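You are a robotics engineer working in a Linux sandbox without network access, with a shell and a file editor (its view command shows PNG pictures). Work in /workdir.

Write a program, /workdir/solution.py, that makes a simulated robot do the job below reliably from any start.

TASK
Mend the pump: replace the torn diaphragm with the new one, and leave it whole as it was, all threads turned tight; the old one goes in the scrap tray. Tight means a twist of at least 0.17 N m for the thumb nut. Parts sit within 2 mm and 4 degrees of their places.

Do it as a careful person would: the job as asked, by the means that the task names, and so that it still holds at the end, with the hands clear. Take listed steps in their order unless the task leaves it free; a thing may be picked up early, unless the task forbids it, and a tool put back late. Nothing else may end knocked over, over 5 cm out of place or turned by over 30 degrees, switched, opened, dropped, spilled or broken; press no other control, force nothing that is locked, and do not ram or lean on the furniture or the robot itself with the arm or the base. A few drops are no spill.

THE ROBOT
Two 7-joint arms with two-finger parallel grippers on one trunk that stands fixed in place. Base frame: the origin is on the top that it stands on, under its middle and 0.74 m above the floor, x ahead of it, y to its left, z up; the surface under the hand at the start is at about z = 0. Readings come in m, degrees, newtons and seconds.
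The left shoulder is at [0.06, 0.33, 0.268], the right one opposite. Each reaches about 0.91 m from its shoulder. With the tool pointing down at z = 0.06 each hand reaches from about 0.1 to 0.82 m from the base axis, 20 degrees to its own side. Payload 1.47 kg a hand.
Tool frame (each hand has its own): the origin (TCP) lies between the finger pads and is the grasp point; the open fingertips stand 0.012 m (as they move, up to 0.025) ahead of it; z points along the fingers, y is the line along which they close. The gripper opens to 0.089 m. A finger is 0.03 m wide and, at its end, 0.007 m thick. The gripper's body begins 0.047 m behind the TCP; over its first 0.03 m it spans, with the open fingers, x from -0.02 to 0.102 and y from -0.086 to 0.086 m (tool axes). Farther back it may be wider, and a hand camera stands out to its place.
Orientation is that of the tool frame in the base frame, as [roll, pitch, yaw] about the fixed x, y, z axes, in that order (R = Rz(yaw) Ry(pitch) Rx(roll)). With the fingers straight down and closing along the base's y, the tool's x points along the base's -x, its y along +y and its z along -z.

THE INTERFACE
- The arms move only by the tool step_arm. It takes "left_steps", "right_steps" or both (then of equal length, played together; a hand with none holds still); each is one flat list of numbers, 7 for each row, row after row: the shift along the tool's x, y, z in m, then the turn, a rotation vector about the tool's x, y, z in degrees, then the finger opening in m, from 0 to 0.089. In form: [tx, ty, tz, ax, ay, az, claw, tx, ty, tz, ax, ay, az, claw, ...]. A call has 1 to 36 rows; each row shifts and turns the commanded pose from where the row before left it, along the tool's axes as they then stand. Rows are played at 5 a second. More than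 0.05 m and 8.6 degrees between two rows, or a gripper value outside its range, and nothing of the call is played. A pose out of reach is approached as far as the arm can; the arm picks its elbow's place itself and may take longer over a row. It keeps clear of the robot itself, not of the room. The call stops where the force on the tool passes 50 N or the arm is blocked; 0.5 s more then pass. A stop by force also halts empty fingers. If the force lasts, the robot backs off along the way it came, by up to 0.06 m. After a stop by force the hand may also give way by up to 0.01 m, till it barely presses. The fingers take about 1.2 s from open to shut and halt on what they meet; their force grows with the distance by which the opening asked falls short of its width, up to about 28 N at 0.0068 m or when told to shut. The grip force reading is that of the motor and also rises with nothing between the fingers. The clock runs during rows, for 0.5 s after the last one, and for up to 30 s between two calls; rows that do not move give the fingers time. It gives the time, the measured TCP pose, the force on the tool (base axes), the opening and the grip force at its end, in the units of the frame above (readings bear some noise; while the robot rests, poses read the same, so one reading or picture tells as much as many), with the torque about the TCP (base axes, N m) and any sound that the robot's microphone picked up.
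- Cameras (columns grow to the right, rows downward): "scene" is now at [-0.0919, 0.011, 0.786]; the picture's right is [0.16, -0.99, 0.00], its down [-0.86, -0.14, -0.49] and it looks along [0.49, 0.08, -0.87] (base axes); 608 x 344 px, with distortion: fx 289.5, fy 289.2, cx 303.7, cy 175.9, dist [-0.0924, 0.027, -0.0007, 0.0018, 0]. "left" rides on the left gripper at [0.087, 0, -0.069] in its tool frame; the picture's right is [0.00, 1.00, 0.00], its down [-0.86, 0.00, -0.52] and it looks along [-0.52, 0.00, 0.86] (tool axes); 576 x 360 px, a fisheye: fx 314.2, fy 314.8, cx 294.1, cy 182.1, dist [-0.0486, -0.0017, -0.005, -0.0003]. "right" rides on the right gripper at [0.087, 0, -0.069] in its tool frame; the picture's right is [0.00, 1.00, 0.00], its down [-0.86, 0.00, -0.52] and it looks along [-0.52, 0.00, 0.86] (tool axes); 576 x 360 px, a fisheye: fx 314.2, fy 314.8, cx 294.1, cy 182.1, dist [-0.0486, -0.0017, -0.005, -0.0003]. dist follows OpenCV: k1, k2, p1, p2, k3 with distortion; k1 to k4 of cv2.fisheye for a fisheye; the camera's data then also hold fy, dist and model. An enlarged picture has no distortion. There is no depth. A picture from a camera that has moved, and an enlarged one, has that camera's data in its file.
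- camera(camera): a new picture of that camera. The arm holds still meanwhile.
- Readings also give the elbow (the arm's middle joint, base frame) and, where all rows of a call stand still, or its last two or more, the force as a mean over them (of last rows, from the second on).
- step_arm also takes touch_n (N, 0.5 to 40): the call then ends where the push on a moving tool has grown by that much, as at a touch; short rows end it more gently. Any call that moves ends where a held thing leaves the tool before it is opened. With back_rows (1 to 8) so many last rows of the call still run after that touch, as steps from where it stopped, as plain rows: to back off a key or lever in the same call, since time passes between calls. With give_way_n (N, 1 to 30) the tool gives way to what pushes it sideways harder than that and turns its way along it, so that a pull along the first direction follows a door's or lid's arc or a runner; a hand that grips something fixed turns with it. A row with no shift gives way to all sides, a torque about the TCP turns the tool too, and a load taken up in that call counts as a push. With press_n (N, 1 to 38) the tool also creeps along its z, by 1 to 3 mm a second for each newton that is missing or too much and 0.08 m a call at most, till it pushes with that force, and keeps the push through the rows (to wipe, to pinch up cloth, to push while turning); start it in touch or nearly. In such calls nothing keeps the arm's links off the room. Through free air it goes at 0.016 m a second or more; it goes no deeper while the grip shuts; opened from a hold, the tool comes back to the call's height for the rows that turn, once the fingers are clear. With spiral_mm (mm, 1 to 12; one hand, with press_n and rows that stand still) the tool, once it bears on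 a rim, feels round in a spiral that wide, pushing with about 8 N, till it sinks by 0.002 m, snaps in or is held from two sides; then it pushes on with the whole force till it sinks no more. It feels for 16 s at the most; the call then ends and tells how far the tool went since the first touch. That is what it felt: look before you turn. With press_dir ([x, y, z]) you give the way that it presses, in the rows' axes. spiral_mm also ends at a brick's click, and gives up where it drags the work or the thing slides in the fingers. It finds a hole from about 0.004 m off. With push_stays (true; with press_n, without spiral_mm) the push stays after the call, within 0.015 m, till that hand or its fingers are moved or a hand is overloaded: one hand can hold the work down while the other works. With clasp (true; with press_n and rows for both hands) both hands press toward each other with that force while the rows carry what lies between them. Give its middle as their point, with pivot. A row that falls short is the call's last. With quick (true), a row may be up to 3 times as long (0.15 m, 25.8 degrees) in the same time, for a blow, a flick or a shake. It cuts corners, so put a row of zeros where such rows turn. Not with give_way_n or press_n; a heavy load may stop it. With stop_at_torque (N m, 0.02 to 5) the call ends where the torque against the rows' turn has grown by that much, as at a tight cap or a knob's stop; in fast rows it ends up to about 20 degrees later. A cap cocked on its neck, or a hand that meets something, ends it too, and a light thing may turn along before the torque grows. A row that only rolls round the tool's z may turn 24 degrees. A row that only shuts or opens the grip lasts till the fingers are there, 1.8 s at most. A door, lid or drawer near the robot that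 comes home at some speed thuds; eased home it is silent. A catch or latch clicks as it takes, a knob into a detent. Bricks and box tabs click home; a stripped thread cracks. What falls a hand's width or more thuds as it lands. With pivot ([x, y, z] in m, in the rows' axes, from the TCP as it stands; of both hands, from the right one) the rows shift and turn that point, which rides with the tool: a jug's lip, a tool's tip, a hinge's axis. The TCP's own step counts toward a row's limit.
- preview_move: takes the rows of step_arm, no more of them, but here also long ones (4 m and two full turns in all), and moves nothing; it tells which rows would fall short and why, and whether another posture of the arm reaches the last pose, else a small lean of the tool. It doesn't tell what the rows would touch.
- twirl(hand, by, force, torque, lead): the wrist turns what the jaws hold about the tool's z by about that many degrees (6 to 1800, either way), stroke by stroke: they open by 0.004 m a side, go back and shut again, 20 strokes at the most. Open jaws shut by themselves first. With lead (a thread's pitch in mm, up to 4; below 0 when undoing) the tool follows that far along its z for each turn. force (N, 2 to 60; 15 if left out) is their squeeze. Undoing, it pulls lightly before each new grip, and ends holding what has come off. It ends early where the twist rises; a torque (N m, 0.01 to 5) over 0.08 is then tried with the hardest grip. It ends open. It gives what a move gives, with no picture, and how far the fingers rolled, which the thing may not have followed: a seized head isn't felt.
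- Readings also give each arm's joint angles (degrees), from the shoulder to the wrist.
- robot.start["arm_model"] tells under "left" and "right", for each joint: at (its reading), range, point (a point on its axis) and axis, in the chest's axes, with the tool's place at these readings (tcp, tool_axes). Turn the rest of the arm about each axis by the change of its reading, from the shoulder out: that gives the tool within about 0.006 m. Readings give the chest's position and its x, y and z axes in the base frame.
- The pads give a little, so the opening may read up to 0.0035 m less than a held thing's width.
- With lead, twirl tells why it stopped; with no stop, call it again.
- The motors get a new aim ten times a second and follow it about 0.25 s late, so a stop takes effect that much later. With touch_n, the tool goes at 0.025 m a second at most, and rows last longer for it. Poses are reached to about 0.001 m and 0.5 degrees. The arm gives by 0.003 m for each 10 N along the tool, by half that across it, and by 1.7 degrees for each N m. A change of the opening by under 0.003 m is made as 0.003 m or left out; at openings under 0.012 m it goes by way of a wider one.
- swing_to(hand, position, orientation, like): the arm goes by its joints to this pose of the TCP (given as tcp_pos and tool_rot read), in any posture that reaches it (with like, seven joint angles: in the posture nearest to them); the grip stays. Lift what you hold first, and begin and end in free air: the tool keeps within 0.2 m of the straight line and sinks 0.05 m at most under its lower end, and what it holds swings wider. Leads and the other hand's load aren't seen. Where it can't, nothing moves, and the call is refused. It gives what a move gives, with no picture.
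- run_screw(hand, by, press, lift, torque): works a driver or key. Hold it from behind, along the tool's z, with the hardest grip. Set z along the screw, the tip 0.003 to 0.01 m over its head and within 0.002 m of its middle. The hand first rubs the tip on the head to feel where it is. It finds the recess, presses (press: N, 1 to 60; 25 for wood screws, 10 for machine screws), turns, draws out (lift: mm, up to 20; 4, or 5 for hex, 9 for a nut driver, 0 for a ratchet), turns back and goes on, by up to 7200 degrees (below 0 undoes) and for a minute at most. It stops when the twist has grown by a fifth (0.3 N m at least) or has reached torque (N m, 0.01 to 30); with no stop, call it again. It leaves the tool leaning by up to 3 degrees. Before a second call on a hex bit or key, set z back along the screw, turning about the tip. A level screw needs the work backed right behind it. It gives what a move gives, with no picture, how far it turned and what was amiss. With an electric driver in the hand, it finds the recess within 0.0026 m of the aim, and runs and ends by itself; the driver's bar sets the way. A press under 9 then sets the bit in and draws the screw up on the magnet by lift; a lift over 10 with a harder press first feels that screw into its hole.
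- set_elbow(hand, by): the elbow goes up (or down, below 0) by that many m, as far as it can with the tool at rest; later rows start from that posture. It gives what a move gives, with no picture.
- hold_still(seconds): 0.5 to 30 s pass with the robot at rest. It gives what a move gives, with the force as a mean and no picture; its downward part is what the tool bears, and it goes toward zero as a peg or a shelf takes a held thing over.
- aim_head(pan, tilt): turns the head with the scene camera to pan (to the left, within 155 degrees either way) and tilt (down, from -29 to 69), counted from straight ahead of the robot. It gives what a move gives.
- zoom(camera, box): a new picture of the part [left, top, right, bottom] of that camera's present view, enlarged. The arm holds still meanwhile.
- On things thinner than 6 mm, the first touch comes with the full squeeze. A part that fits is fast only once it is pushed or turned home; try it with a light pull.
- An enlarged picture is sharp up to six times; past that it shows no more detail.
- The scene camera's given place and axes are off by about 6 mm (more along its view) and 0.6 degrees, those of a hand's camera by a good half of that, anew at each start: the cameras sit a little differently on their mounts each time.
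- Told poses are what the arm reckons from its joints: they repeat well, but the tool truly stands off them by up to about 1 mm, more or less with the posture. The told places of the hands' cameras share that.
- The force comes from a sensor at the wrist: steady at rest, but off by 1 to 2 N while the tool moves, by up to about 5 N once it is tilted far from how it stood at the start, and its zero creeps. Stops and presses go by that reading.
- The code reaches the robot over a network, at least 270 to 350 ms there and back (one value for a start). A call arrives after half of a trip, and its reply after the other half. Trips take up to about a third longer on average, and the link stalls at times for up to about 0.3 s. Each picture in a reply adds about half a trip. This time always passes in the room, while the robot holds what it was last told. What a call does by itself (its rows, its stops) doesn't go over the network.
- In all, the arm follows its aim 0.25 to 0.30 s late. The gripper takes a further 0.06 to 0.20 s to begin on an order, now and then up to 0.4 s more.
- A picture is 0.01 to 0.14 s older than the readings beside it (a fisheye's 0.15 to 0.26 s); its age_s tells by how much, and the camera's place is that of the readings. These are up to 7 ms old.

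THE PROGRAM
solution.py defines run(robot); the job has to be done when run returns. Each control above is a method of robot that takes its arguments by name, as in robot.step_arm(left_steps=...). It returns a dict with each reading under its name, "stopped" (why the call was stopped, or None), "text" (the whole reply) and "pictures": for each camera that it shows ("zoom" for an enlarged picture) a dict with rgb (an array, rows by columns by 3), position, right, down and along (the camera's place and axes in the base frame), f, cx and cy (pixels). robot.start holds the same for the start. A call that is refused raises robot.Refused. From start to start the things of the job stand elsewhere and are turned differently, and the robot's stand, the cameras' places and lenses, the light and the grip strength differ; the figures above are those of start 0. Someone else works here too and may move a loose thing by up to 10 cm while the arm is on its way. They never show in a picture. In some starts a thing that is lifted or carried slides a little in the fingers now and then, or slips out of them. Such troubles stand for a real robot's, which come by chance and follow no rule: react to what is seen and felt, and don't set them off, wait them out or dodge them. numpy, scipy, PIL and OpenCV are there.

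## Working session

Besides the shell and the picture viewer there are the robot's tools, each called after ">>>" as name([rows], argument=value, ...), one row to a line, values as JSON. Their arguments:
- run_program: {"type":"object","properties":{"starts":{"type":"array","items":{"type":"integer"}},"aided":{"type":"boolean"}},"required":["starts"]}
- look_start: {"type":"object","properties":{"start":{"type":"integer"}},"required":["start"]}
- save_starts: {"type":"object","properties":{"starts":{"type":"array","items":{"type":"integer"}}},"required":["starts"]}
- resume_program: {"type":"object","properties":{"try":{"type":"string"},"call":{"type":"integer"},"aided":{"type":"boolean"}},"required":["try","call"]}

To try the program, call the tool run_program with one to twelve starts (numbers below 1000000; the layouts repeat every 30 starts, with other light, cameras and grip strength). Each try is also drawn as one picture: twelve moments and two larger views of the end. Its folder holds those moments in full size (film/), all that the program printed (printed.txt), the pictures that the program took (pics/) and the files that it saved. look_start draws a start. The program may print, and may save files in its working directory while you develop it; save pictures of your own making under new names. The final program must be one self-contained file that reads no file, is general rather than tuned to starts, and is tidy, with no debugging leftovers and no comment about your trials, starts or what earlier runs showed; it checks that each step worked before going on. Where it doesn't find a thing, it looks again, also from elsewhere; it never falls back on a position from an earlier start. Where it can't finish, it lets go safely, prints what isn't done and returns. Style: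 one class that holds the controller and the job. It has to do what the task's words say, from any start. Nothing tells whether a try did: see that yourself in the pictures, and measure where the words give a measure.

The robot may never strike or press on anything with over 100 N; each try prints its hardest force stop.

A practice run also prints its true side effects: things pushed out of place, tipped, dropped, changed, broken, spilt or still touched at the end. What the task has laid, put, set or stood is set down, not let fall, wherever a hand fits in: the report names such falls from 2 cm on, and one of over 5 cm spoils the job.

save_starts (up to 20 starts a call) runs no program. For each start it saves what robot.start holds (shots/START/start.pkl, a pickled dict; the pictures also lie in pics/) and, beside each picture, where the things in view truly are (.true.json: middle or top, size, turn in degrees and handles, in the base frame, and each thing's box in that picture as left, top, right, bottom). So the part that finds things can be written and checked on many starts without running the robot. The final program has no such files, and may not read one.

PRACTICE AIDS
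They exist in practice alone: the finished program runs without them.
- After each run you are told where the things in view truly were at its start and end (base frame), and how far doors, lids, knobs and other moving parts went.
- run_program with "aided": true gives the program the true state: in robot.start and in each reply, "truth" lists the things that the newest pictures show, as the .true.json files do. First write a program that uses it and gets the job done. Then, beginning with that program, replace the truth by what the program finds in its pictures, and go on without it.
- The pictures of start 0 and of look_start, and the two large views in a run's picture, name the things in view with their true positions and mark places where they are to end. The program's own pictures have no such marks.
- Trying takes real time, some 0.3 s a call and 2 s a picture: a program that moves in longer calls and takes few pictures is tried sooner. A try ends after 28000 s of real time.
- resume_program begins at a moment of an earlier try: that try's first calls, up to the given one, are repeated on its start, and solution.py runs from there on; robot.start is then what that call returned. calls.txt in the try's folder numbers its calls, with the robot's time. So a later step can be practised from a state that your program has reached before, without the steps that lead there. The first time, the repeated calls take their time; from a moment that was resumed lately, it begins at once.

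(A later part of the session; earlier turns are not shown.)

>>> run_program(starts=[3,5,6,7,8,9,10,11,12,13,14,15], aided=true)

```text
start 3: the program ran to its end; ended at 742 s after 377 calls; force stops 0; side effects: none; picture: runs/018_start3/film.png
truly, at the start (base frame, m): new diaphragm middle [0.333, 0.149, 0.007], turned -132.0 degrees; valve plate middle [0.248, 0.02, 0.06], turned -90.0 degrees; pump head middle [0.248, 0.02, 0.079], turned -90.0 degrees; thumb nut middle [0.248, 0.049, 0.095], turned -90.0 degrees; thumb nut middle [0.248, -0.009, 0.095], turned -90.0 degrees; scrap tray top [0.318, -0.125, 0.004], turned -90.0 degrees; pump leaflet middle [0.497, 0.128, 0.133], turned -91.0 degrees; scrap tray middle [0.318, -0.125, 0.011], turned -90.0 degrees; small fan middle [0.368, 0.395, 0.008], turned -90.0 degrees; knurled nut middle [0.268, 0.322, 0.014], turned -90.0 degrees; processor middle [0.418, 0.519, 0.021], turned -90.0 degrees; knurled nut middle [0.208, 0.322, 0.014], turned -90.0 degrees; heat sink middle [0.238, 0.393, 0.019], turned -90.0 degrees; mainboard leaflet middle [0.571, 0.59, 0.133], turned -90.0 degrees; graphics card middle [0.412, 0.623, 0.04], turned -90.0 degrees
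truly, at the end (base frame, m): new diaphragm middle [0.248, 0.021, 0.053], turned 168.0 degrees; valve plate middle [0.249, 0.02, 0.06], turned -90.0 degrees; pump head middle [0.249, 0.02, 0.079], turned -90.0 degrees; thumb nut middle [0.248, 0.049, 0.095], turned 123.0 degrees; thumb nut middle [0.248, -0.009, 0.095], turned 123.0 degrees; torn diaphragm middle [0.314, -0.128, 0.011], turned 0.0 degrees; scrap tray top [0.318, -0.125, 0.004], turned -90.0 degrees; small fan middle [0.368, 0.395, 0.008], turned -90.0 degrees; heat sink middle [0.238, 0.393, 0.019], turned -90.0 degrees; knurled nut middle [0.268, 0.322, 0.014], turned -90.0 degrees; processor middle [0.418, 0.519, 0.021], turned -90.0 degrees; knurled nut middle [0.208, 0.322, 0.014], turned -90.0 degrees; graphics card middle [0.412, 0.623, 0.04], turned -90.0 degrees; mainboard test stand middle [0.258, 0.59, 0.021], turned -90.0 degrees; mainboard leaflet middle [0.571, 0.59, 0.133], turned -90.0 degrees; pump leaflet middle [0.497, 0.128, 0.133], turned -91.0 degrees
The pump head has slid in the fingers.
The first thumb nut bears a twist of 0.32 N m.
The second thumb nut bears a twist of 0.34 N m.
The pump is mended.

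start 5: the program ran to its end; ended at 381 s after 205 calls; force stops 0; side effects: none; picture: runs/018_start5/film.png
truly, at the start (base frame, m): new diaphragm middle [0.042, 0.136, 0.007], turned -87.0 degrees; valve plate middle [0.248, -0.03, 0.06], turned -90.0 degrees; pump head middle [0.248, -0.03, 0.079], turned -90.0 degrees; thumb nut middle [0.248, -0.001, 0.095], turned -90.0 degrees; thumb nut middle [0.248, -0.059, 0.095], turned -90.0 degrees; scrap tray top [0.225, -0.142, 0.004], turned 168.0 degrees; pump leaflet middle [0.525, -0.08, 0.133], turned -80.0 degrees; knurled nut middle [0.268, 0.272, 0.014], turned -90.0 degrees; knurled nut middle [0.208, 0.272, 0.014], turned -90.0 degrees; scrap tray middle [0.225, -0.142, 0.011], turned 168.0 degrees; small fan middle [0.368, 0.345, 0.008], turned -90.0 degrees; heat sink middle [0.238, 0.343, 0.019], turned -90.0 degrees; processor middle [0.418, 0.469, 0.021], turned -90.0 degrees
truly, at the end (base frame, m): new diaphragm middle [0.042, 0.136, 0.007], turned -87.0 degrees; valve plate middle [0.248, -0.03, 0.06], turned -90.0 degrees; pump head middle [0.248, -0.03, 0.079], turned -90.0 degrees; thumb nut middle [0.248, -0.001, 0.095], turned -90.0 degrees; thumb nut middle [0.261, 0.059, 0.008], turned 67.0 degrees; scrap tray top [0.225, -0.142, 0.004], turned 168.0 degrees; processor middle [0.418, 0.469, 0.021], turned -90.0 degrees; small fan middle [0.368, 0.345, 0.008], turned -90.0 degrees; graphics card middle [0.412, 0.573, 0.04], turned -90.0 degrees; heat sink middle [0.238, 0.343, 0.019], turned -90.0 degrees; knurled nut middle [0.268, 0.272, 0.014], turned -90.0 degrees; mainboard test stand middle [0.258, 0.54, 0.021], turned -90.0 degrees; mainboard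 leaflet middle [0.572, 0.54, 0.133], turned -90.0 degrees; knurled nut middle [0.208, 0.272, 0.014], turned -90.0 degrees
The first thumb nut has left the fingers.
Stopped: could not take the first thumb nut. Not done: take off the first thumb nut; take off the second thumb nut; take off the pump head; take off the valve plate; lay the torn diaphragm in the tray; fit the new diaphragm; fit the valve plate; fit the pump head; screw on the first thumb nut; screw on the second thumb nut

start 6: the program ran to its end; ended at 778 s after 387 calls; force stops 0; side effects: none; picture: runs/018_start6/film.png
truly, at the start (base frame, m): new diaphragm middle [0.185, -0.118, 0.007], turned 110.0 degrees; valve plate middle [0.248, -0.03, 0.06], turned -90.0 degrees; pump head middle [0.248, -0.03, 0.079], turned -90.0 degrees; thumb nut middle [0.248, -0.001, 0.095], turned -90.0 degrees; thumb nut middle [0.248, -0.059, 0.095], turned -90.0 degrees; scrap tray top [0.318, -0.175, 0.004], turned -90.0 degrees; pump leaflet middle [0.531, 0.038, 0.133], turned -80.0 degrees; scrap tray middle [0.318, -0.175, 0.011], turned -90.0 degrees; knurled nut middle [0.268, 0.272, 0.014], turned -90.0 degrees
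truly, at the end (base frame, m): new diaphragm middle [0.248, -0.029, 0.053], turned -85.0 degrees; valve plate middle [0.249, -0.03, 0.06], turned -90.0 degrees; pump head middle [0.248, -0.03, 0.079], turned -90.0 degrees; thumb nut middle [0.248, -0.001, 0.095], turned 118.0 degrees; thumb nut middle [0.248, -0.059, 0.095], turned 113.0 degrees; torn diaphragm middle [0.318, -0.177, 0.011], turned -90.0 degrees; scrap tray top [0.318, -0.175, 0.004], turned -90.0 degrees; processor middle [0.418, 0.469, 0.021], turned -90.0 degrees; small fan middle [0.368, 0.345, 0.008], turned -90.0 degrees; graphics card middle [0.412, 0.573, 0.04], turned -90.0 degrees; heat sink middle [0.238, 0.343, 0.019], turned -90.0 degrees; knurled nut middle [0.268, 0.272, 0.014], turned -90.0 degrees; mainboard test stand middle [0.258, 0.54, 0.021], turned -90.0 degrees; mainboard leaflet middle [0.571, 0.54, 0.133], turned -90.0 degrees; knurled nut middle [0.208, 0.272, 0.014], turned -90.0 degrees; scrap tray middle [0.318, -0.175, 0.011], turned -90.0 degrees
The first thumb nut bears a twist of 0.32 N m.
The second thumb nut bears a twist of 0.38 N m.
The pump is mended.

start 7: the program ran to its end; ended at 787 s after 408 calls; force stops 0; side effects: none; picture: runs/018_start7/film.png
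truly, at the start (base frame, m): new diaphragm middle [0.179, 0.132, 0.007], turned 12.0 degrees; valve plate middle [0.298, 0.02, 0.06], turned -90.0 degrees; pump head middle [0.298, 0.02, 0.079], turned -90.0 degrees; thumb nut middle [0.298, 0.049, 0.095], turned -90.0 degrees; thumb nut middle [0.298, -0.009, 0.095], turned -90.0 degrees; scrap tray top [0.368, -0.125, 0.004], turned -90.0 degrees; pump leaflet middle [0.572, -0.005, 0.133], turned -103.0 degrees; knurled nut middle [0.318, 0.322, 0.014], turned -90.0 degrees; knurled nut middle [0.258, 0.322, 0.014], turned -90.0 degrees; small fan middle [0.418, 0.395, 0.008], turned -90.0 degrees; scrap tray middle [0.368, -0.125, 0.011], turned -90.0 degrees; heat sink middle [0.288, 0.393, 0.019], turned -90.0 degrees
truly, at the end (base frame, m): new diaphragm middle [0.298, 0.02, 0.053], turned 12.0 degrees; valve plate middle [0.298, 0.02, 0.06], turned -90.0 degrees; pump head middle [0.298, 0.02, 0.079], turned -90.0 degrees; thumb nut middle [0.298, 0.049, 0.095], turned 107.0 degrees; thumb nut middle [0.298, -0.009, 0.095], turned 138.0 degrees; torn diaphragm middle [0.378, -0.137, 0.011], turned -105.0 degrees; scrap tray top [0.369, -0.125, 0.004], turned -90.0 degrees; heat sink middle [0.288, 0.393, 0.019], turned -90.0 degrees; knurled nut middle [0.318, 0.322, 0.014], turned -90.0 degrees; knurled nut middle [0.258, 0.322, 0.014], turned -90.0 degrees; small fan middle [0.418, 0.395, 0.008], turned -90.0 degrees; processor middle [0.468, 0.519, 0.021], turned -90.0 degrees; mainboard test stand middle [0.308, 0.59, 0.021], turned -90.0 degrees; graphics card middle [0.462, 0.623, 0.04], turned -90.0 degrees; mainboard leaflet middle [0.621, 0.59, 0.133], turned -90.0 degrees
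The first thumb nut has left the fingers.
The first thumb nut bears a twist of 0.33 N m.
The second thumb nut bears a twist of 0.34 N m.
The pump is mended.

start 8: the program ran to its end; ended at 763 s after 377 calls; force stops 0; side effects: none; picture: runs/018_start8/film.png
truly, at the start (base frame, m): new diaphragm middle [0.311, 0.158, 0.007], turned -119.0 degrees; valve plate middle [0.248, 0.02, 0.06], turned -90.0 degrees; pump head middle [0.248, 0.02, 0.079], turned -90.0 degrees; thumb nut middle [0.248, 0.049, 0.095], turned -90.0 degrees; thumb nut middle [0.248, -0.009, 0.095], turned -90.0 degrees; scrap tray top [0.318, -0.125, 0.004], turned -90.0 degrees; scrap tray middle [0.318, -0.125, 0.011], turned -90.0 degrees; pump leaflet middle [0.514, 0.022, 0.133], turned -100.0 degrees; knurled nut middle [0.268, 0.322, 0.014], turned -90.0 degrees; knurled nut middle [0.208, 0.322, 0.014], turned -90.0 degrees; small fan middle [0.368, 0.395, 0.008], turned -90.0 degrees; heat sink middle [0.238, 0.393, 0.019], turned -90.0 degrees
truly, at the end (base frame, m): new diaphragm middle [0.248, 0.021, 0.053], turned -119.0 degrees; valve plate middle [0.248, 0.021, 0.06], turned -90.0 degrees; pump head middle [0.248, 0.021, 0.079], turned -90.0 degrees; thumb nut middle [0.248, 0.049, 0.095], turned 125.0 degrees; thumb nut middle [0.248, -0.009, 0.095], turned 119.0 degrees; torn diaphragm middle [0.316, -0.128, 0.011], turned 0.0 degrees; scrap tray top [0.318, -0.125, 0.004], turned -90.0 degrees; small fan middle [0.368, 0.395, 0.008], turned -90.0 degrees; heat sink middle [0.238, 0.393, 0.019], turned -90.0 degrees; knurled nut middle [0.268, 0.322, 0.014], turned -90.0 degrees; processor middle [0.418, 0.519, 0.021], turned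 -90.0 degrees; knurled nut middle [0.208, 0.322, 0.014], turned -90.0 degrees; graphics card middle [0.412, 0.623, 0.04], turned -90.0 degrees; mainboard test stand middle [0.258, 0.59, 0.021], turned -90.0 degrees; mainboard leaflet middle [0.571, 0.59, 0.133], turned -90.0 degrees
The first thumb nut has slid in the fingers.
The first thumb nut bears a twist of 0.37 N m.
The second thumb nut bears a twist of 0.32 N m.
The pump is mended.

start 9: the program ran to its end; ended at 770 s after 372 calls; force stops 0; side effects: none; picture: runs/018_start9/film.png
truly, at the start (base frame, m): new diaphragm middle [0.157, -0.184, 0.007], turned -77.0 degrees; valve plate middle [0.298, -0.13, 0.06], turned -90.0 degrees; pump head middle [0.298, -0.13, 0.079], turned -90.0 degrees; thumb nut middle [0.298, -0.101, 0.095], turned -90.0 degrees; thumb nut middle [0.298, -0.159, 0.095], turned -90.0 degrees; scrap tray top [0.368, -0.275, 0.004], turned -90.0 degrees; pump leaflet middle [0.567, -0.209, 0.133], turned -93.0 degrees; knurled nut middle [0.318, 0.172, 0.014], turned -90.0 degrees; knurled nut middle [0.258, 0.172, 0.014], turned -90.0 degrees; scrap tray middle [0.368, -0.275, 0.011], turned -90.0 degrees; small fan middle [0.418, 0.245, 0.008], turned -90.0 degrees; heat sink middle [0.288, 0.243, 0.019], turned -90.0 degrees
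truly, at the end (base frame, m): new diaphragm middle [0.298, -0.13, 0.053], turned 118.0 degrees; valve plate middle [0.298, -0.13, 0.06], turned -90.0 degrees; pump head middle [0.298, -0.13, 0.079], turned -90.0 degrees; thumb nut middle [0.298, -0.101, 0.095], turned 49.0 degrees; thumb nut middle [0.298, -0.159, 0.095], turned 80.0 degrees; torn diaphragm middle [0.366, -0.274, 0.011], turned -75.0 degrees; scrap tray top [0.368, -0.275, 0.004], turned -90.0 degrees; graphics card middle [0.462, 0.473, 0.04], turned -90.0 degrees; mainboard test stand middle [0.308, 0.44, 0.021], turned -90.0 degrees; processor middle [0.468, 0.369, 0.021], turned -90.0 degrees; scrap tray middle [0.368, -0.275, 0.011], turned -90.0 degrees; heat sink middle [0.288, 0.243, 0.019], turned -90.0 degrees; mainboard leaflet middle [0.622, 0.44, 0.133], turned -90.0 degrees; small fan middle [0.418, 0.245, 0.008], turned -90.0 degrees; pump leaflet middle [0.567, -0.209, 0.133], turned -93.0 degrees; knurled nut middle [0.318, 0.172, 0.014], turned -90.0 degrees
The first thumb nut bears a twist of 0.35 N m.
The second thumb nut bears a twist of 0.34 N m.
The pump is mended.

start 10: the program ran to its end; ended at 791 s after 386 calls; force stops 0; side effects: none; picture: runs/018_start10/film.png
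truly, at the start (base frame, m): new diaphragm middle [0.293, 0.128, 0.007], turned -47.0 degrees; valve plate middle [0.298, -0.08, 0.06], turned -90.0 degrees; pump head middle [0.298, -0.08, 0.079], turned -90.0 degrees; thumb nut middle [0.298, -0.051, 0.095], turned -90.0 degrees; thumb nut middle [0.298, -0.109, 0.095], turned -90.0 degrees; scrap tray top [0.368, -0.225, 0.004], turned -90.0 degrees; scrap tray middle [0.368, -0.225, 0.011], turned -90.0 degrees; pump leaflet middle [0.598, -0.009, 0.133], turned -92.0 degrees; knurled nut middle [0.318, 0.222, 0.014], turned -90.0 degrees; knurled nut middle [0.258, 0.222, 0.014], turned -90.0 degrees; heat sink middle [0.288, 0.293, 0.019], turned -90.0 degrees
truly, at the end (base frame, m): new diaphragm middle [0.298, -0.081, 0.053], turned -45.0 degrees; valve plate middle [0.298, -0.08, 0.06], turned -90.0 degrees; pump head middle [0.298, -0.079, 0.079], turned -90.0 degrees; thumb nut middle [0.298, -0.051, 0.095], turned 122.0 degrees; thumb nut middle [0.298, -0.109, 0.095], turned 120.0 degrees; torn diaphragm middle [0.366, -0.225, 0.011], turned -90.0 degrees; scrap tray top [0.368, -0.225, 0.004], turned -90.0 degrees; mainboard test stand middle [0.308, 0.49, 0.021], turned -90.0 degrees; graphics card middle [0.462, 0.523, 0.04], turned -90.0 degrees; processor middle [0.468, 0.419, 0.021], turned -90.0 degrees; heat sink middle [0.288, 0.293, 0.019], turned -90.0 degrees; small fan middle [0.418, 0.295, 0.008], turned -90.0 degrees; knurled nut middle [0.318, 0.222, 0.014], turned -90.0 degrees; knurled nut middle [0.258, 0.222, 0.014], turned -90.0 degrees; mainboard leaflet middle [0.622, 0.49, 0.133], turned -90.0 degrees; scrap tray middle [0.368, -0.225, 0.011], turned -90.0 degrees
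The pump head has left the fingers.
The first thumb nut bears a twist of 0.32 N m.
The second thumb nut bears a twist of 0.34 N m.
The pump is mended.

start 11: the program ran to its end; ended at 751 s after 376 calls; force stops 0; side effects: none; picture: runs/018_start11/film.png
truly, at the start (base frame, m): new diaphragm middle [0.218, 0.161, 0.007], turned 177.0 degrees; valve plate middle [0.248, -0.03, 0.06], turned -90.0 degrees; pump head middle [0.248, -0.03, 0.079], turned -90.0 degrees; thumb nut middle [0.248, -0.001, 0.095], turned -90.0 degrees; thumb nut middle [0.248, -0.059, 0.095], turned -90.0 degrees; scrap tray top [0.318, -0.175, 0.004], turned -90.0 degrees; pump leaflet middle [0.563, -0.125, 0.133], turned -91.0 degrees; scrap tray middle [0.318, -0.175, 0.011], turned -90.0 degrees; knurled nut middle [0.268, 0.272, 0.014], turned -90.0 degrees; knurled nut middle [0.208, 0.272, 0.014], turned -90.0 degrees; small fan middle [0.368, 0.345, 0.008], turned -90.0 degrees; heat sink middle [0.238, 0.343, 0.019], turned -90.0 degrees
truly, at the end (base frame, m): new diaphragm middle [0.248, -0.029, 0.053], turned 177.0 degrees; valve plate middle [0.248, -0.03, 0.06], turned -90.0 degrees; pump head middle [0.248, -0.03, 0.079], turned -90.0 degrees; thumb nut middle [0.248, -0.001, 0.095], turned 120.0 degrees; thumb nut middle [0.248, -0.059, 0.095], turned 123.0 degrees; torn diaphragm middle [0.318, -0.174, 0.011], turned 0.0 degrees; scrap tray top [0.318, -0.175, 0.004], turned -90.0 degrees; processor middle [0.418, 0.469, 0.021], turned -90.0 degrees; small fan middle [0.368, 0.345, 0.008], turned -90.0 degrees; graphics card middle [0.412, 0.573, 0.04], turned -90.0 degrees; heat sink middle [0.238, 0.343, 0.019], turned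 -90.0 degrees; knurled nut middle [0.268, 0.272, 0.014], turned -90.0 degrees; mainboard test stand middle [0.258, 0.54, 0.021], turned -90.0 degrees; mainboard leaflet middle [0.571, 0.54, 0.133], turned -90.0 degrees; knurled nut middle [0.208, 0.272, 0.014], turned -90.0 degrees; scrap tray middle [0.318, -0.175, 0.011], turned -90.0 degrees
The first thumb nut bears a twist of 0.33 N m.
The second thumb nut bears a twist of 0.32 N m.
The pump is mended.

start 12: the program ran to its end; ended at 755 s after 375 calls; force stops 0; side effects: none; picture: runs/018_start12/film.png
truly, at the start (base frame, m): new diaphragm middle [0.147, -0.024, 0.007], turned 39.0 degrees; valve plate middle [0.248, -0.08, 0.06], turned -90.0 degrees; pump head middle [0.248, -0.08, 0.079], turned -90.0 degrees; thumb nut middle [0.248, -0.051, 0.095], turned -90.0 degrees; thumb nut middle [0.248, -0.109, 0.095], turned -90.0 degrees; scrap tray top [0.318, -0.225, 0.004], turned -90.0 degrees; pump leaflet middle [0.549, -0.138, 0.133], turned -90.0 degrees; scrap tray middle [0.318, -0.225, 0.011], turned -90.0 degrees
truly, at the end (base frame, m): new diaphragm middle [0.248, -0.08, 0.053], turned 39.0 degrees; valve plate middle [0.248, -0.08, 0.06], turned -90.0 degrees; pump head middle [0.248, -0.08, 0.079], turned -90.0 degrees; thumb nut middle [0.248, -0.051, 0.095], turned 117.0 degrees; thumb nut middle [0.248, -0.109, 0.095], turned 118.0 degrees; torn diaphragm middle [0.316, -0.223, 0.011], turned 0.0 degrees; scrap tray top [0.318, -0.225, 0.004], turned -90.0 degrees; graphics card middle [0.412, 0.523, 0.04], turned -90.0 degrees; processor middle [0.418, 0.419, 0.021], turned -90.0 degrees; mainboard test stand middle [0.258, 0.49, 0.021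], turned -90.0 degrees; mainboard leaflet middle [0.572, 0.49, 0.133], turned -90.0 degrees; small fan middle [0.368, 0.295, 0.008], turned -90.0 degrees; heat sink middle [0.238, 0.293, 0.019], turned -90.0 degrees; knurled nut middle [0.268, 0.222, 0.014], turned -90.0 degrees; scrap tray middle [0.318, -0.225, 0.011], turned -90.0 degrees; knurled nut middle [0.208, 0.222, 0.014], turned -90.0 degrees
The first thumb nut bears a twist of 0.33 N m.
The second thumb nut bears a twist of 0.33 N m.
The pump is mended.

start 13: the program ran to its end; ended at 747 s after 368 calls; force stops 0; side effects: none; picture: runs/018_start13/film.png
truly, at the start (base frame, m): new diaphragm middle [0.329, 0.095, 0.007], turned 42.0 degrees; valve plate middle [0.298, -0.03, 0.06], turned -90.0 degrees; pump head middle [0.298, -0.03, 0.079], turned -90.0 degrees; thumb nut middle [0.298, -0.001, 0.095], turned -90.0 degrees; thumb nut middle [0.298, -0.059, 0.095], turned -90.0 degrees; scrap tray top [0.368, -0.175, 0.004], turned -90.0 degrees; scrap tray middle [0.368, -0.175, 0.011], turned -90.0 degrees; pump leaflet middle [0.555, 0.037, 0.133], turned -87.0 degrees; knurled nut middle [0.318, 0.272, 0.014], turned -90.0 degrees; knurled nut middle [0.258, 0.272, 0.014], turned -90.0 degrees; heat sink middle [0.288, 0.343, 0.019], turned -90.0 degrees; small fan middle [0.418, 0.345, 0.008], turned -90.0 degrees
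truly, at the end (base frame, m): new diaphragm middle [0.298, -0.03, 0.053], turned 41.0 degrees; valve plate middle [0.298, -0.029, 0.06], turned -90.0 degrees; pump head middle [0.298, -0.03, 0.079], turned -90.0 degrees; thumb nut middle [0.298, -0.001, 0.095], turned 131.0 degrees; thumb nut middle [0.298, -0.059, 0.095], turned 117.0 degrees; torn diaphragm middle [0.381, -0.172, 0.011], turned -75.0 degrees; scrap tray top [0.37, -0.174, 0.004], turned -90.0 degrees; heat sink middle [0.288, 0.343, 0.019], turned -90.0 degrees; processor middle [0.468, 0.469, 0.021], turned -90.0 degrees; small fan middle [0.418, 0.345, 0.008], turned -90.0 degrees; mainboard test stand middle [0.308, 0.54, 0.021], turned -90.0 degrees; knurled nut middle [0.318, 0.272, 0.014], turned -90.0 degrees; graphics card middle [0.462, 0.573, 0.04], turned -90.0 degrees; knurled nut middle [0.258, 0.272, 0.014], turned -90.0 degrees; mainboard leaflet middle [0.621, 0.54, 0.133], turned -90.0 degrees; scrap tray middle [0.37, -0.174, 0.011], turned -90.0 degrees
The first thumb nut bears a twist of 0.33 N m.
The second thumb nut bears a twist of 0.32 N m.
The pump is mended.

start 14: the program ran to its end; ended at 582 s after 267 calls; force stops 0; side effects: none; picture: runs/018_start14/film.png
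truly, at the start (base frame, m): new diaphragm middle [0.341, 0.071, 0.007], turned 82.0 degrees; valve plate middle [0.298, -0.08, 0.06], turned -90.0 degrees; pump head middle [0.298, -0.08, 0.079], turned -90.0 degrees; thumb nut middle [0.298, -0.051, 0.095], turned -90.0 degrees; thumb nut middle [0.298, -0.109, 0.095], turned -90.0 degrees; scrap tray top [0.188, 0.022, 0.004], turned -159.0 degrees; pump leaflet middle [0.564, -0.061, 0.133], turned -80.0 degrees; knurled nut middle [0.318, 0.222, 0.014], turned -90.0 degrees; knurled nut middle [0.258, 0.222, 0.014], turned -90.0 degrees; scrap tray middle [0.188, 0.022, 0.011], turned -159.0 degrees; small fan middle [0.418, 0.295, 0.008], turned -90.0 degrees; heat sink middle [0.288, 0.293, 0.019], turned -90.0 degrees
truly, at the end (base frame, m): new diaphragm middle [0.341, 0.071, 0.007], turned 82.0 degrees; valve plate middle [0.298, -0.079, 0.06], turned -89.0 degrees; pump head middle [0.157, -0.147, 0.009], turned 97.0 degrees; pump valve middle [0.298, -0.068, 0.072], turned -89.0 degrees; pump valve middle [0.298, -0.091, 0.072], turned -89.0 degrees; thumb nut middle [0.369, -0.188, 0.008], turned -68.0 degrees; thumb nut middle [0.298, -0.188, 0.008], turned -67.0 degrees; scrap tray top [0.188, 0.022, 0.004], turned -159.0 degrees; mainboard test stand middle [0.308, 0.49, 0.021], turned -90.0 degrees; graphics card middle [0.462, 0.523, 0.04], turned -90.0 degrees; processor middle [0.468, 0.419, 0.021], turned -90.0 degrees; heat sink middle [0.288, 0.293, 0.019], turned -90.0 degrees; small fan middle [0.418, 0.295, 0.008], turned -90.0 degrees; knurled nut middle [0.318, 0.222, 0.014], turned -90.0 degrees; knurled nut middle [0.258, 0.222, 0.014], turned -90.0 degrees; mainboard leaflet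 middle [0.622, 0.49, 0.133], turned -90.0 degrees
The pump head has left the fingers.
Stopped: could not take the pump head. Not done: take off the pump head; take off the valve plate; lay the torn diaphragm in the tray; fit the new diaphragm; fit the valve plate; fit the pump head; screw on the first thumb nut; screw on the second thumb nut

start 15: the program ran to its end; ended at 760 s after 376 calls; force stops 0; side effects: none; picture: runs/018_start15/film.png
truly, at the start (base frame, m): new diaphragm middle [0.271, -0.058, 0.007], turned -147.0 degrees; valve plate middle [0.298, 0.07, 0.06], turned -90.0 degrees; pump head middle [0.298, 0.07, 0.079], turned -90.0 degrees; thumb nut middle [0.298, 0.099, 0.095], turned -90.0 degrees; thumb nut middle [0.298, 0.041, 0.095], turned -90.0 degrees; scrap tray top [0.368, -0.075, 0.004], turned -90.0 degrees; scrap tray middle [0.368, -0.075, 0.011], turned -90.0 degrees; pump leaflet middle [0.57, 0.038, 0.133], turned -96.0 degrees; knurled nut middle [0.318, 0.372, 0.014], turned -90.0 degrees; knurled nut middle [0.258, 0.372, 0.014], turned -90.0 degrees; small fan middle [0.418, 0.445, 0.008], turned -90.0 degrees; heat sink middle [0.288, 0.443, 0.019], turned -90.0 degrees
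truly, at the end (base frame, m): new diaphragm middle [0.298, 0.07, 0.053], turned -147.0 degrees; valve plate middle [0.299, 0.07, 0.06], turned -90.0 degrees; pump head middle [0.298, 0.07, 0.079], turned -90.0 degrees; thumb nut middle [0.298, 0.099, 0.095], turned 101.0 degrees; thumb nut middle [0.298, 0.041, 0.095], turned 65.0 degrees; torn diaphragm middle [0.368, -0.078, 0.011], turned -89.0 degrees; scrap tray top [0.368, -0.075, 0.004], turned -90.0 degrees; knurled nut middle [0.318, 0.372, 0.014], turned -90.0 degrees; heat sink middle [0.288, 0.443, 0.019], turned -90.0 degrees; knurled nut middle [0.258, 0.372, 0.014], turned -90.0 degrees; small fan middle [0.418, 0.445, 0.008], turned -90.0 degrees; processor middle [0.468, 0.569, 0.021], turned -90.0 degrees; mainboard test stand middle [0.308, 0.64, 0.021], turned -90.0 degrees; graphics card middle [0.462, 0.673, 0.04], turned -90.0 degrees; mainboard leaflet middle [0.621, 0.64, 0.133], turned -90.0 degrees
The first thumb nut bears a twist of 0.35 N m.
The second thumb nut bears a twist of 0.33 N m.
The pump is mended.
```

```bash
cd /workdir; n=$(grep -n 'left the fingers' runs/018_start5/trace.txt | head -1 | cut -d: -f1); sed -n "$((n-6)),$((n+34))p" runs/018_start5/trace.txt | cut -c1-230
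```

```text
 71  158.5 l roll<stroke<unscrew (248.6 -59.3 126.7 y85.2 t0.4) F[-0.5, -0.4, 0.2] Tz0.00 g24.8/28 w150   
 72  160.0 l lift<holds_fast<unscrew (248.5 -59.4 130.7 y85.0 t0.4) F[-0.1, 0.2, -0.5] Tz0.01 g24.8/28 w150   
      hold in_hand (-0.2 0.2 29.0 y85.0 t0.4) c=1.00 [0.0s]
 73  161.6 l lift<draw_off<unscrew (248.5 -59.1 150.1 y85.0 t0.4) F[0.0, 0.3, -0.6] Tz0.01 g24.8/28 w148 {'touch_n': 10}  
      free_place (272.2 150.1 0.0 y-175.0 t0.0) [0.4s]
 75  166.3 l travel<carry_over<put_on_bench (264.3 78.9 149.0 y-30.3 t0.4) F[-0.1, -0.1, -0.3] Tz0.00 g0.0/21 w17  STOP stopped in row 15 (left hand): the held thing left the tool; the commanded pose is now the measured one heard:
### The first thumb nut has left the fingers.
 76  168.2 l jaws<let_go<still_held (264.6 78.7 149.1 y-30.2 t0.3) F[-0.1, 0.0, -0.3] Tz0.00 g40.0/0 w17   
 77  170.3 l travel<search<take (264.0 79.5 249.9 y-30.2 t0.4) F[0.0, 0.2, -0.1] Tz0.00 g40.0/0 w16   
 79 look search<take<bring valve_pla(248 -30 60 y-90 t0) pump_head(248 -30 79 y-90 t0) thumb_nut(248 -1 95 y-90 t0) thumb_nut(261 59 8 y67 t0)
      settle first thumb nut (254.7 1.7 103.0 y0.0 t0.0) -> (254.3 1.4 103.0 y0.0 t0.0) a=0.22 [0.0s]
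      settle first thumb nut (214.7 -18.3 4.0 y0.0 t0.0) -> (214.0 -18.6 4.0 y0.0 t0.0) a=0.23 [0.0s]
      settle first thumb nut (205.2 -12.8 0.0 y0.0 t0.0) -> (204.8 -12.6 0.0 y0.0 t0.0) a=0.11 [0.0s]
      candidates first thumb nut (254.3 1.4 103.0 y0.0 t0.0) l=0.86 a=0.22 (214.0 -18.6 4.0 y0.0 t0.0) l=0.72 a=0.23 (204.8 -12.6 0.0 y0.0 t0.0) l=0.55 a=0.11 [0.5s]
 80  174.6 l travel<rest<search (264.2 79.8 350.6 y-30.2 t0.4) F[0.0, 0.1, 0.1] Tz0.00 g40.0/0 w16   
 81  177.7 l travel<rest<search (331.1 419.7 349.2 y-110.4 t0.1) F[0.0, 0.1, 0.1] Tz0.01 g40.0/0 w-88   
 83 look search<take<bring valve_pla(248 -30 60 y-90 t0) pump_head(248 -30 79 y-90 t0) thumb_nut(248 -1 95 y-90 t0) thumb_nut(261 59 8 y67 t0)
      settle first thumb nut (240.7 -1.3 103.0 y0.0 t0.0) -> (240.6 -1.4 103.0 y0.0 t0.0) a=0.61 [0.0s]
      settle first thumb nut (261.2 58.7 0.0 y0.0 t0.0) -> (261.1 58.3 0.0 y0.0 t0.0) a=0.59 [0.0s]
      settle first thumb nut (289.7 -2.3 4.0 y0.0 t0.0) -> (290.8 -2.0 4.0 y0.0 t0.0) a=0.28 [0.0s]
      candidates first thumb nut (240.6 -1.4 103.0 y0.0 t0.0) l=0.86 a=0.61 (261.1 58.3 0.0 y0.0 t0.0) l=0.85 a=0.59 (290.8 -2.0 4.0 y0.0 t0.0) l=0.72 a=0.28 [0.5s]
 85  183.7 l travel<take_from_bench<take (242.9 -1.7 348.7 y-89.6 t0.1) F[0.0, 0.1, 0.0] Tz0.00 g40.0/0 w-28   
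 86  186.8 l travel<take_from_bench<take (240.0 -2.3 154.9 y-90.1 t0.4) F[0.1, -0.1, 0.0] Tz0.00 g40.0/0 w-29   
 88 look take_from_bench<take<bring valve_pla(248 -30 60 y-90 t0) pump_head(248 -30 79 y-90 t0) thumb_nut(248 -1 95 y-90 t0)
      settle first thumb nut (246.3 -10.4 103.0 y0.0 t0.0) -> (246.5 -10.0 103.0 y0.0 t0.0) a=0.23 [0.0s]
      settle first thumb nut (235.5 -9.2 88.0 y0.0 t0.0) -> (235.2 -9.2 88.0 y0.0 t0.0) a=0.16 [0.0s]
      settle first thumb nut (256.7 -10.3 103.0 y0.0 t0.0) -> (256.9 -10.3 103.0 y0.0 t0.0) a=0.12 [0.0s]
      candidates first thumb nut (246.5 -10.0 103.0 y0.0 t0.0) l=0.68 a=0.23 (235.2 -9.2 88.0 y0.0 t0.0) l=0.36 a=0.16 (256.9 -10.3 103.0 y0.0 t0.0) l=0.27 a=0.12 [0.4s]
 89  190.2 l jaws<let_go<take (240.0 -2.7 154.8 y-90.1 t0.4) F[0.1, 0.1, 0.1] Tz0.00 g40.0/0 w-29   
 90  192.1 l travel<search<take (240.0 -2.7 250.4 y-90.1 t0.4) F[0.1, 0.1, 0.0] Tz0.00 g40.0/0 w-28   
 92 look search<take<bring valve_pla(248 -30 60 y-90 t0) pump_head(248 -30 79 y-90 t0) thumb_nut(248 -1 95 y-90 t0) thumb_nut(261 59 8 y67 t0) scrap_tra(225 -142 11 y168 t0)
      settle first thumb nut (247.6 -7.4 103.0 y0.0 t0.0) -> (247.6 -6.8 103.0 y0.0 t0.0) a=0.25 [0.0s]
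      settle first thumb nut (189.1 -109.4 4.5 y0.0 t0.0) -> (189.9 -109.3 4.5 y0.0 t0.0) a=0.13 [0.0s]
      settle first thumb nut (241.1 -114.4 4.5 y0.0 t0.0) -> (240.8 -114.8 4.5 y0.0 t0.0) a=0.19 [0.0s]
      candidates first thumb nut (247.6 -6.8 103.0 y0.0 t0.0) l=0.89 a=0.25 (189.9 -109.3 4.5 y0.0 t0.0) l=0.77 a=0.13 (240.8 -114.8 4.5 y0.0 t0.0) l=0.68 a=0.19 [0.5s]
 93  196.3 l travel<rest<search (240.8 -2.6 350.4 y-90.1 t0.4) F[-0.1, 0.2, 0.1] Tz0.01 g40.0/0 w-28   
 94  199.5 l travel<rest<search (329.6 420.3 350.3 y-109.9 t0.3) F[0.0, -0.1, 0.2] Tz0.01 g40.0/0 w-88   
 96 look search<take<bring valve_pla(248 -30 60 y-90 t0) pump_head(248 -30 79 y-90 t0) thumb_nut(248 -1 95 y-90 t0) thumb_nut(261 59 8 y67 t0)
      settle first thumb nut (240.6 -1.4 103.0 y0.0 t0.0) -> (240.4 -1.5 103.0 y0.0 t0.0) a=0.62 [0.0s]
      settle first thumb nut (261.1 58.6 0.0 y0.0 t0.0) -> (261.0 58.3 0.0 y0.0 t0.0) a=0.58 [0.0s]
      settle first thumb nut (289.6 -2.4 4.0 y0.0 t0.0) -> (290.8 -2.4 4.0 y0.0 t0.0) a=0.30 [0.0s]
```

```bash
cd /workdir && n=$(grep -n 'left the fingers' runs/018_start14/trace.txt | head -1 | cut -d: -f1); sed -n "$((n-6)),$((n+34))p" runs/018_start14/trace.txt | cut -c1-230; for s in 7 10; do echo; n=$(grep -n 'left the fingers' runs/018_start$s/trace.txt | head -1 | cut -d: -f1); sed -n "$((n-3)),$((n+12))p" runs/018_start$s/trace.txt | cut -c1-230; done
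```

```text
129  289.6 l reach_down<take_from_pump<take (297.6 -79.9 94.9 y-89.5 t0.1) F[0.1, 0.3, 0.2] Tz0.00 g74.5/0 w-46 {'touch_n': 5}  
130  291.8 l jaws<grasp<take_from_pump (297.6 -79.9 95.1 y-89.5 t0.1) F[0.1, 0.1, 0.3] Tz0.00 g54.0/28 w-46   
      hold in_hand (-0.1 -0.6 25.1 y-89.7 t0.1) c=1.00 [0.0s]
131  294.9 l lift<draw_off<take_from_pump (297.7 -80.6 150.3 y-89.5 t0.1) F[0.1, 0.2, -0.6] Tz0.00 g54.0/28 w-40 {'touch_n': 10}  
      free_place (310.1 -283.8 0.0 y-0.3 t0.0) [0.4s]
133  297.9 l travel<carry_over<put_on_bench (304.9 -203.8 149.8 y-89.9 t0.1) F[0.0, 0.3, 0.2] Tz0.01 g14.7/1 w-46  STOP stopped in row 5 (left hand): the held thing left the tool; the commanded pose is now the measured one 
### The pump head has left the fingers.
134  300.0 l jaws<let_go<still_held (305.1 -203.8 149.9 y-89.9 t0.1) F[-0.1, 0.3, 0.1] Tz0.01 g73.5/0 w-46   
135  302.1 l travel<search<take (304.9 -203.7 249.8 y-89.8 t0.1) F[0.1, 0.2, 0.1] Tz0.00 g73.5/0 w-43   
137 look search<take<bring valve_pla(298 -79 60 y-89 t0) pump_valv(298 -68 72 y-89 t0) pump_valv(298 -91 72 y-89 t0) thumb_nut(369 -188 8 y-68 t0) thumb_nut(298 -188 8 y-67 t0)
      settle pump head (379.0 -116.4 4.0 y92.5 t0.0) -> (379.1 -117.2 4.0 y90.5 t0.0) a=0.19 [0.0s]
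      settle pump head (343.3 -117.3 4.0 y92.5 t0.0) -> (343.2 -117.6 4.0 y92.5 t0.0) a=0.16 [0.0s]
      settle pump head (298.4 -124.4 4.0 y92.5 t0.0) -> (298.2 -124.1 4.0 y92.0 t0.0) a=0.21 [0.0s]
      candidates pump head (379.1 -117.2 4.0 y90.5 t0.0) l=0.80 a=0.19 (343.2 -117.6 4.0 y92.5 t0.0) l=0.69 a=0.16 (298.2 -124.1 4.0 y92.0 t0.0) l=0.58 a=0.21 [0.9s]
138  306.9 l travel<rest<search (304.9 -203.7 350.2 y-89.9 t0.1) F[0.1, 0.4, -0.1] Tz0.00 g73.5/0 w-40   
139  311.0 l travel<rest<search (330.2 419.8 351.4 y-110.0 t0.2) F[0.1, 0.1, 0.4] Tz0.00 g73.5/0 w-63   
141 look search<take<bring valve_pla(298 -79 60 y-89 t0) pump_valv(298 -68 72 y-89 t0) pump_valv(298 -91 72 y-89 t0) thumb_nut(369 -188 8 y-68 t0) thumb_nut(298 -188 8 y-67 t0)
      settle pump head (168.9 -147.8 0.0 y152.5 t0.0) -> (168.9 -147.9 0.0 y152.2 t0.0) a=0.15 [0.0s]
      settle pump head (355.6 -88.3 45.0 y177.5 t0.0) -> (355.8 -88.1 45.0 y-179.3 t0.0) a=0.33 [0.0s]
      settle pump head (377.4 -100.6 4.0 y100.0 t0.0) -> (377.2 -100.5 4.0 y99.1 t0.0) a=0.19 [0.0s]
      candidates pump head (168.9 -147.9 0.0 y152.2 t0.0) l=0.46 a=0.15 (355.8 -88.1 45.0 y-179.3 t0.0) l=0.51 a=0.33 (377.2 -100.5 4.0 y99.1 t0.0) l=0.43 a=0.19 [0.7s]
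143  316.9 l travel<take_from_bench<take (354.8 -88.0 348.4 y-89.3 t0.5) F[0.0, 0.1, 0.5] Tz0.00 g73.5/0 w-20   
144  319.7 l travel<take_from_bench<take (357.1 -89.0 92.1 y-89.2 t0.0) F[0.2, 0.3, 0.5] Tz0.00 g73.5/0 w-10   
146 look take_from_bench<take<bring valve_pla(298 -79 60 y-89 t0) pump_valv(298 -68 72 y-89 t0) pump_valv(298 -91 72 y-89 t0)
      settle pump head (368.8 -114.6 4.0 y100.0 t0.0) -> (368.4 -115.0 4.0 y100.7 t0.0) a=0.15 [0.0s]
      settle pump head (343.7 -99.6 4.0 y0.0 t0.0) -> (344.0 -99.2 4.0 y0.3 t0.0) a=0.23 [0.0s]
      candidates pump head (368.4 -115.0 4.0 y100.7 t0.0) l=0.61 a=0.15 (344.0 -99.2 4.0 y0.3 t0.0) l=0.48 a=0.23 [0.5s]
147  323.2 l jaws<let_go<take (357.2 -88.9 92.4 y-89.2 t0.0) F[0.1, 0.3, 0.4] Tz0.00 g73.5/0 w-10   
148  325.7 l travel<search<take (356.6 -88.3 250.3 y-89.2 t0.1) F[0.2, 0.3, 0.4] Tz0.00 g73.5/0 w-18   
150 look search<take<bring valve_pla(298 -79 60 y-89 t0) pump_valv(298 -68 72 y-89 t0) pump_valv(298 -91 72 y-89 t0) thumb_nut(369 -188 8 y-68 t0) thumb_nut(298 -188 8 y-67 t0)
      settle pump head (336.2 -110.2 4.0 y147.5 t0.0) -> (335.9 -110.2 4.0 y147.6 t0.0) a=0.16 [0.0s]
      settle pump head (385.9 -97.4 4.0 y162.5 t0.0) -> (385.2 -97.7 4.0 y162.6 t0.0) a=0.12 [0.0s]
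      settle pump head (360.4 -106.2 4.0 y80.0 t0.0) -> (360.1 -106.0 4.0 y80.5 t0.0) a=0.12 [0.0s]
      candidates pump head (335.9 -110.2 4.0 y147.6 t0.0) l=0.43 a=0.16 (385.2 -97.7 4.0 y162.6 t0.0) l=0.37 a=0.12 (360.1 -106.0 4.0 y80.5 t0.0) l=0.38 a=0.12 [0.8s]
151  330.4 l travel<rest<search (356.8 -88.2 350.5 y-89.2 t0.1) F[0.3, 0.4, 0.4] Tz0.00 g73.5/0 w-21   
152  334.7 l travel<rest<search (330.8 419.6 349.4 y-109.9 t0.3) F[0.0, 0.3, 0.1] Tz0.00 g73.5/0 w-65   
154 look search<take<bring valve_pla(298 -79 60 y-89 t0) pump_valv(298 -68 72 y-89 t0) pump_valv(298 -91 72 y-89 t0) thumb_nut(369 -188 8 y-68 t0) thumb_nut(298 -188 8 y-67 t0)
      settle pump head (355.7 -89.5 45.0 y177.5 t0.0) -> (355.8 -88.3 45.0 y-179.5 t0.0) a=0.36 [0.0s]
      settle pump head (375.7 -99.2 4.0 y100.0 t0.0) -> (374.7 -99.3 4.0 y99.8 t0.0) a=0.19 [0.0s]
      settle pump head (280.1 -43.3 4.0 y140.0 t0.0) -> (280.7 -43.5 4.0 y140.5 t0.0) a=0.15 [0.0s]
      candidates pump head (355.8 -88.3 45.0 y-179.5 t0.0) l=0.50 a=0.36 (374.7 -99.3 4.0 y99.8 t0.0) l=0.38 a=0.19 (280.7 -43.5 4.0 y140.5 t0.0) l=0.29 a=0.15 [0.8s]

 72  158.2 l lift<holds_fast<unscrew (297.7 -8.4 131.1 y96.0 t0.2) F[0.0, -0.2, -0.5] Tz0.00 g24.7/27 w150   
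      hold in_hand (-0.1 -0.1 29.0 y96.0 t0.2) c=1.00 [0.0s]
 73  159.6 l lift<draw_off<unscrew (297.5 -8.0 149.6 y96.0 t0.2) F[-0.2, 0.3, -0.3] Tz-0.01 g0.0/11 w148 {'touch_n': 10} STOP stopped in row 3 (left hand): the held thing left the tool; the commanded pose is now the measured one 
### The first thumb nut has left the fingers.
 74  161.5 l jaws<let_go<still_held (297.9 -8.0 149.9 y96.0 t0.2) F[-0.1, -0.1, -0.1] Tz-0.01 g40.0/0 w148   
 75  162.5 l jaws<let_go<take (297.9 -8.0 149.9 y96.0 t0.2) F[-0.2, -0.2, -0.2] Tz0.00 g40.0/0 w148   
 76  164.6 l travel<search<take (297.7 -8.0 249.4 y96.0 t0.2) F[0.1, -0.1, -0.3] Tz0.00 g40.0/0 w145   
 78 look search<take<bring valve_pla(298 20 60 y-90 t0) pump_head(298 20 79 y-90 t0) thumb_nut(298 49 95 y-90 t0) thumb_nut(298 -9 101 y152 t0) scrap_tra(368 -125 11 y-90 t0)
      settle first thumb nut (297.5 -7.5 98.0 y0.0 t0.0) -> (297.6 -7.3 98.0 y0.0 t0.0) a=0.52 [0.0s]
      settle first thumb nut (297.5 51.5 103.0 y0.0 t0.0) -> (298.1 51.1 103.0 y0.0 t0.0) a=0.27 [0.0s]
      settle first thumb nut (298.5 -54.0 0.0 y0.0 t0.0) -> (298.4 -54.0 0.0 y0.0 t0.0) a=0.09 [0.0s]
      candidates first thumb nut (297.6 -7.3 98.0 y0.0 t0.0) l=0.91 a=0.52 (298.1 51.1 103.0 y0.0 t0.0) l=0.91 a=0.27 (298.4 -54.0 0.0 y0.0 t0.0) l=0.77 a=0.09 [0.5s]
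 79  168.5 l travel<straddle<unscrew (297.4 -8.0 150.4 y96.0 t0.1) F[-0.2, 0.0, -0.1] Tz-0.01 g40.0/0 w148   
 80  171.9 l roll<straddle<unscrew (297.4 -8.6 150.1 y157.6 t0.1) F[-0.1, -0.1, -0.2] Tz0.00 g40.0/0 w-149   
 81  172.9 l reach_down<straddle<unscrew (297.4 -8.8 150.2 y157.8 t0.1) F[-0.2, 0.0, -0.2] Tz0.00 g40.0/0 w-149   
 82  175.2 l reach_down<straddle<unscrew (297.4 -7.5 123.0 y157.3 t0.1) F[-0.2, -0.2, -0.2] Tz0.01 g40.0/0 w-148 {'touch_n': 5}  

      settle pump head (165.9 -79.1 0.0 y60.3 t0.0) -> (166.1 -79.2 0.0 y60.4 t0.0) a=0.67 [0.0s]
      hold in_hand (-0.2 0.0 25.2 y90.2 t0.3) c=0.67 [0.0s]
229  477.2 r travel<carry_over<line_up (165.6 -78.8 109.3 y150.5 t0.1) F[-0.4, -0.4, 0.1] Tz0.02 g12.7/1 w81  STOP stopped in row 5 (right hand): the held thing left the tool; the commanded pose is now the measured one 
### The pump head has left the fingers.
230  479.4 r jaws<let_go<still_held (165.7 -78.6 109.3 y150.5 t0.0) F[-0.3, -0.4, 0.2] Tz0.03 g73.6/0 w81   
231  481.9 r travel<search<take (165.4 -78.8 250.9 y150.5 t0.1) F[-0.5, -0.3, 0.3] Tz0.03 g73.6/0 w81   
232  483.1 r travel<search<take (180.1 -78.6 249.2 y150.5 t0.1) F[-0.5, -0.2, 0.0] Tz0.03 g73.6/0 w83   
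234 look search<take<bring new_diaph(298 -81 53 y-45 t0) valve_pla(298 -80 60 y-90 t0) pump_head(163 -75 9 y-28 t0) pump_valv(298 -68 72 y-90 t0) pump_valv(298 -91 72 y-90 t0) thumb_nut(250 28 8 y36 t0)
      settle pump head (163.7 -75.3 0.0 y62.5 t0.0) -> (163.7 -75.4 0.0 y61.8 t0.0) a=0.63 [0.0s]
      settle pump head (273.1 -66.3 4.0 y162.5 t0.0) -> (272.7 -66.8 4.0 y162.8 t0.0) a=0.13 [0.0s]
      settle pump head (267.8 -94.3 4.0 y162.5 t0.0) -> (267.9 -94.2 4.0 y163.0 t0.0) a=0.16 [0.0s]
      candidates pump head (163.7 -75.4 0.0 y61.8 t0.0) l=0.95 a=0.63 (272.7 -66.8 4.0 y162.8 t0.0) l=0.30 a=0.13 (267.9 -94.2 4.0 y163.0 t0.0) l=0.50 a=0.16 [0.7s]
236  487.7 r travel<take_from_bench<take (164.2 -75.5 249.4 y151.5 t0.1) F[-0.5, -0.3, 0.0] Tz0.03 g73.6/0 w82   
237  490.0 r travel<take_from_bench<take (162.8 -76.0 56.8 y152.0 t0.3) F[-0.7, -0.7, 0.0] Tz0.03 g73.6/0 w83   
239 look take_from_bench<take<bring pump_head(163 -75 9 y-28 t0)
      settle pump head (163.7 -75.4 0.0 y62.5 t0.0) -> (163.5 -75.5 0.0 y61.7 t0.0) a=0.73 [0.0s]
```

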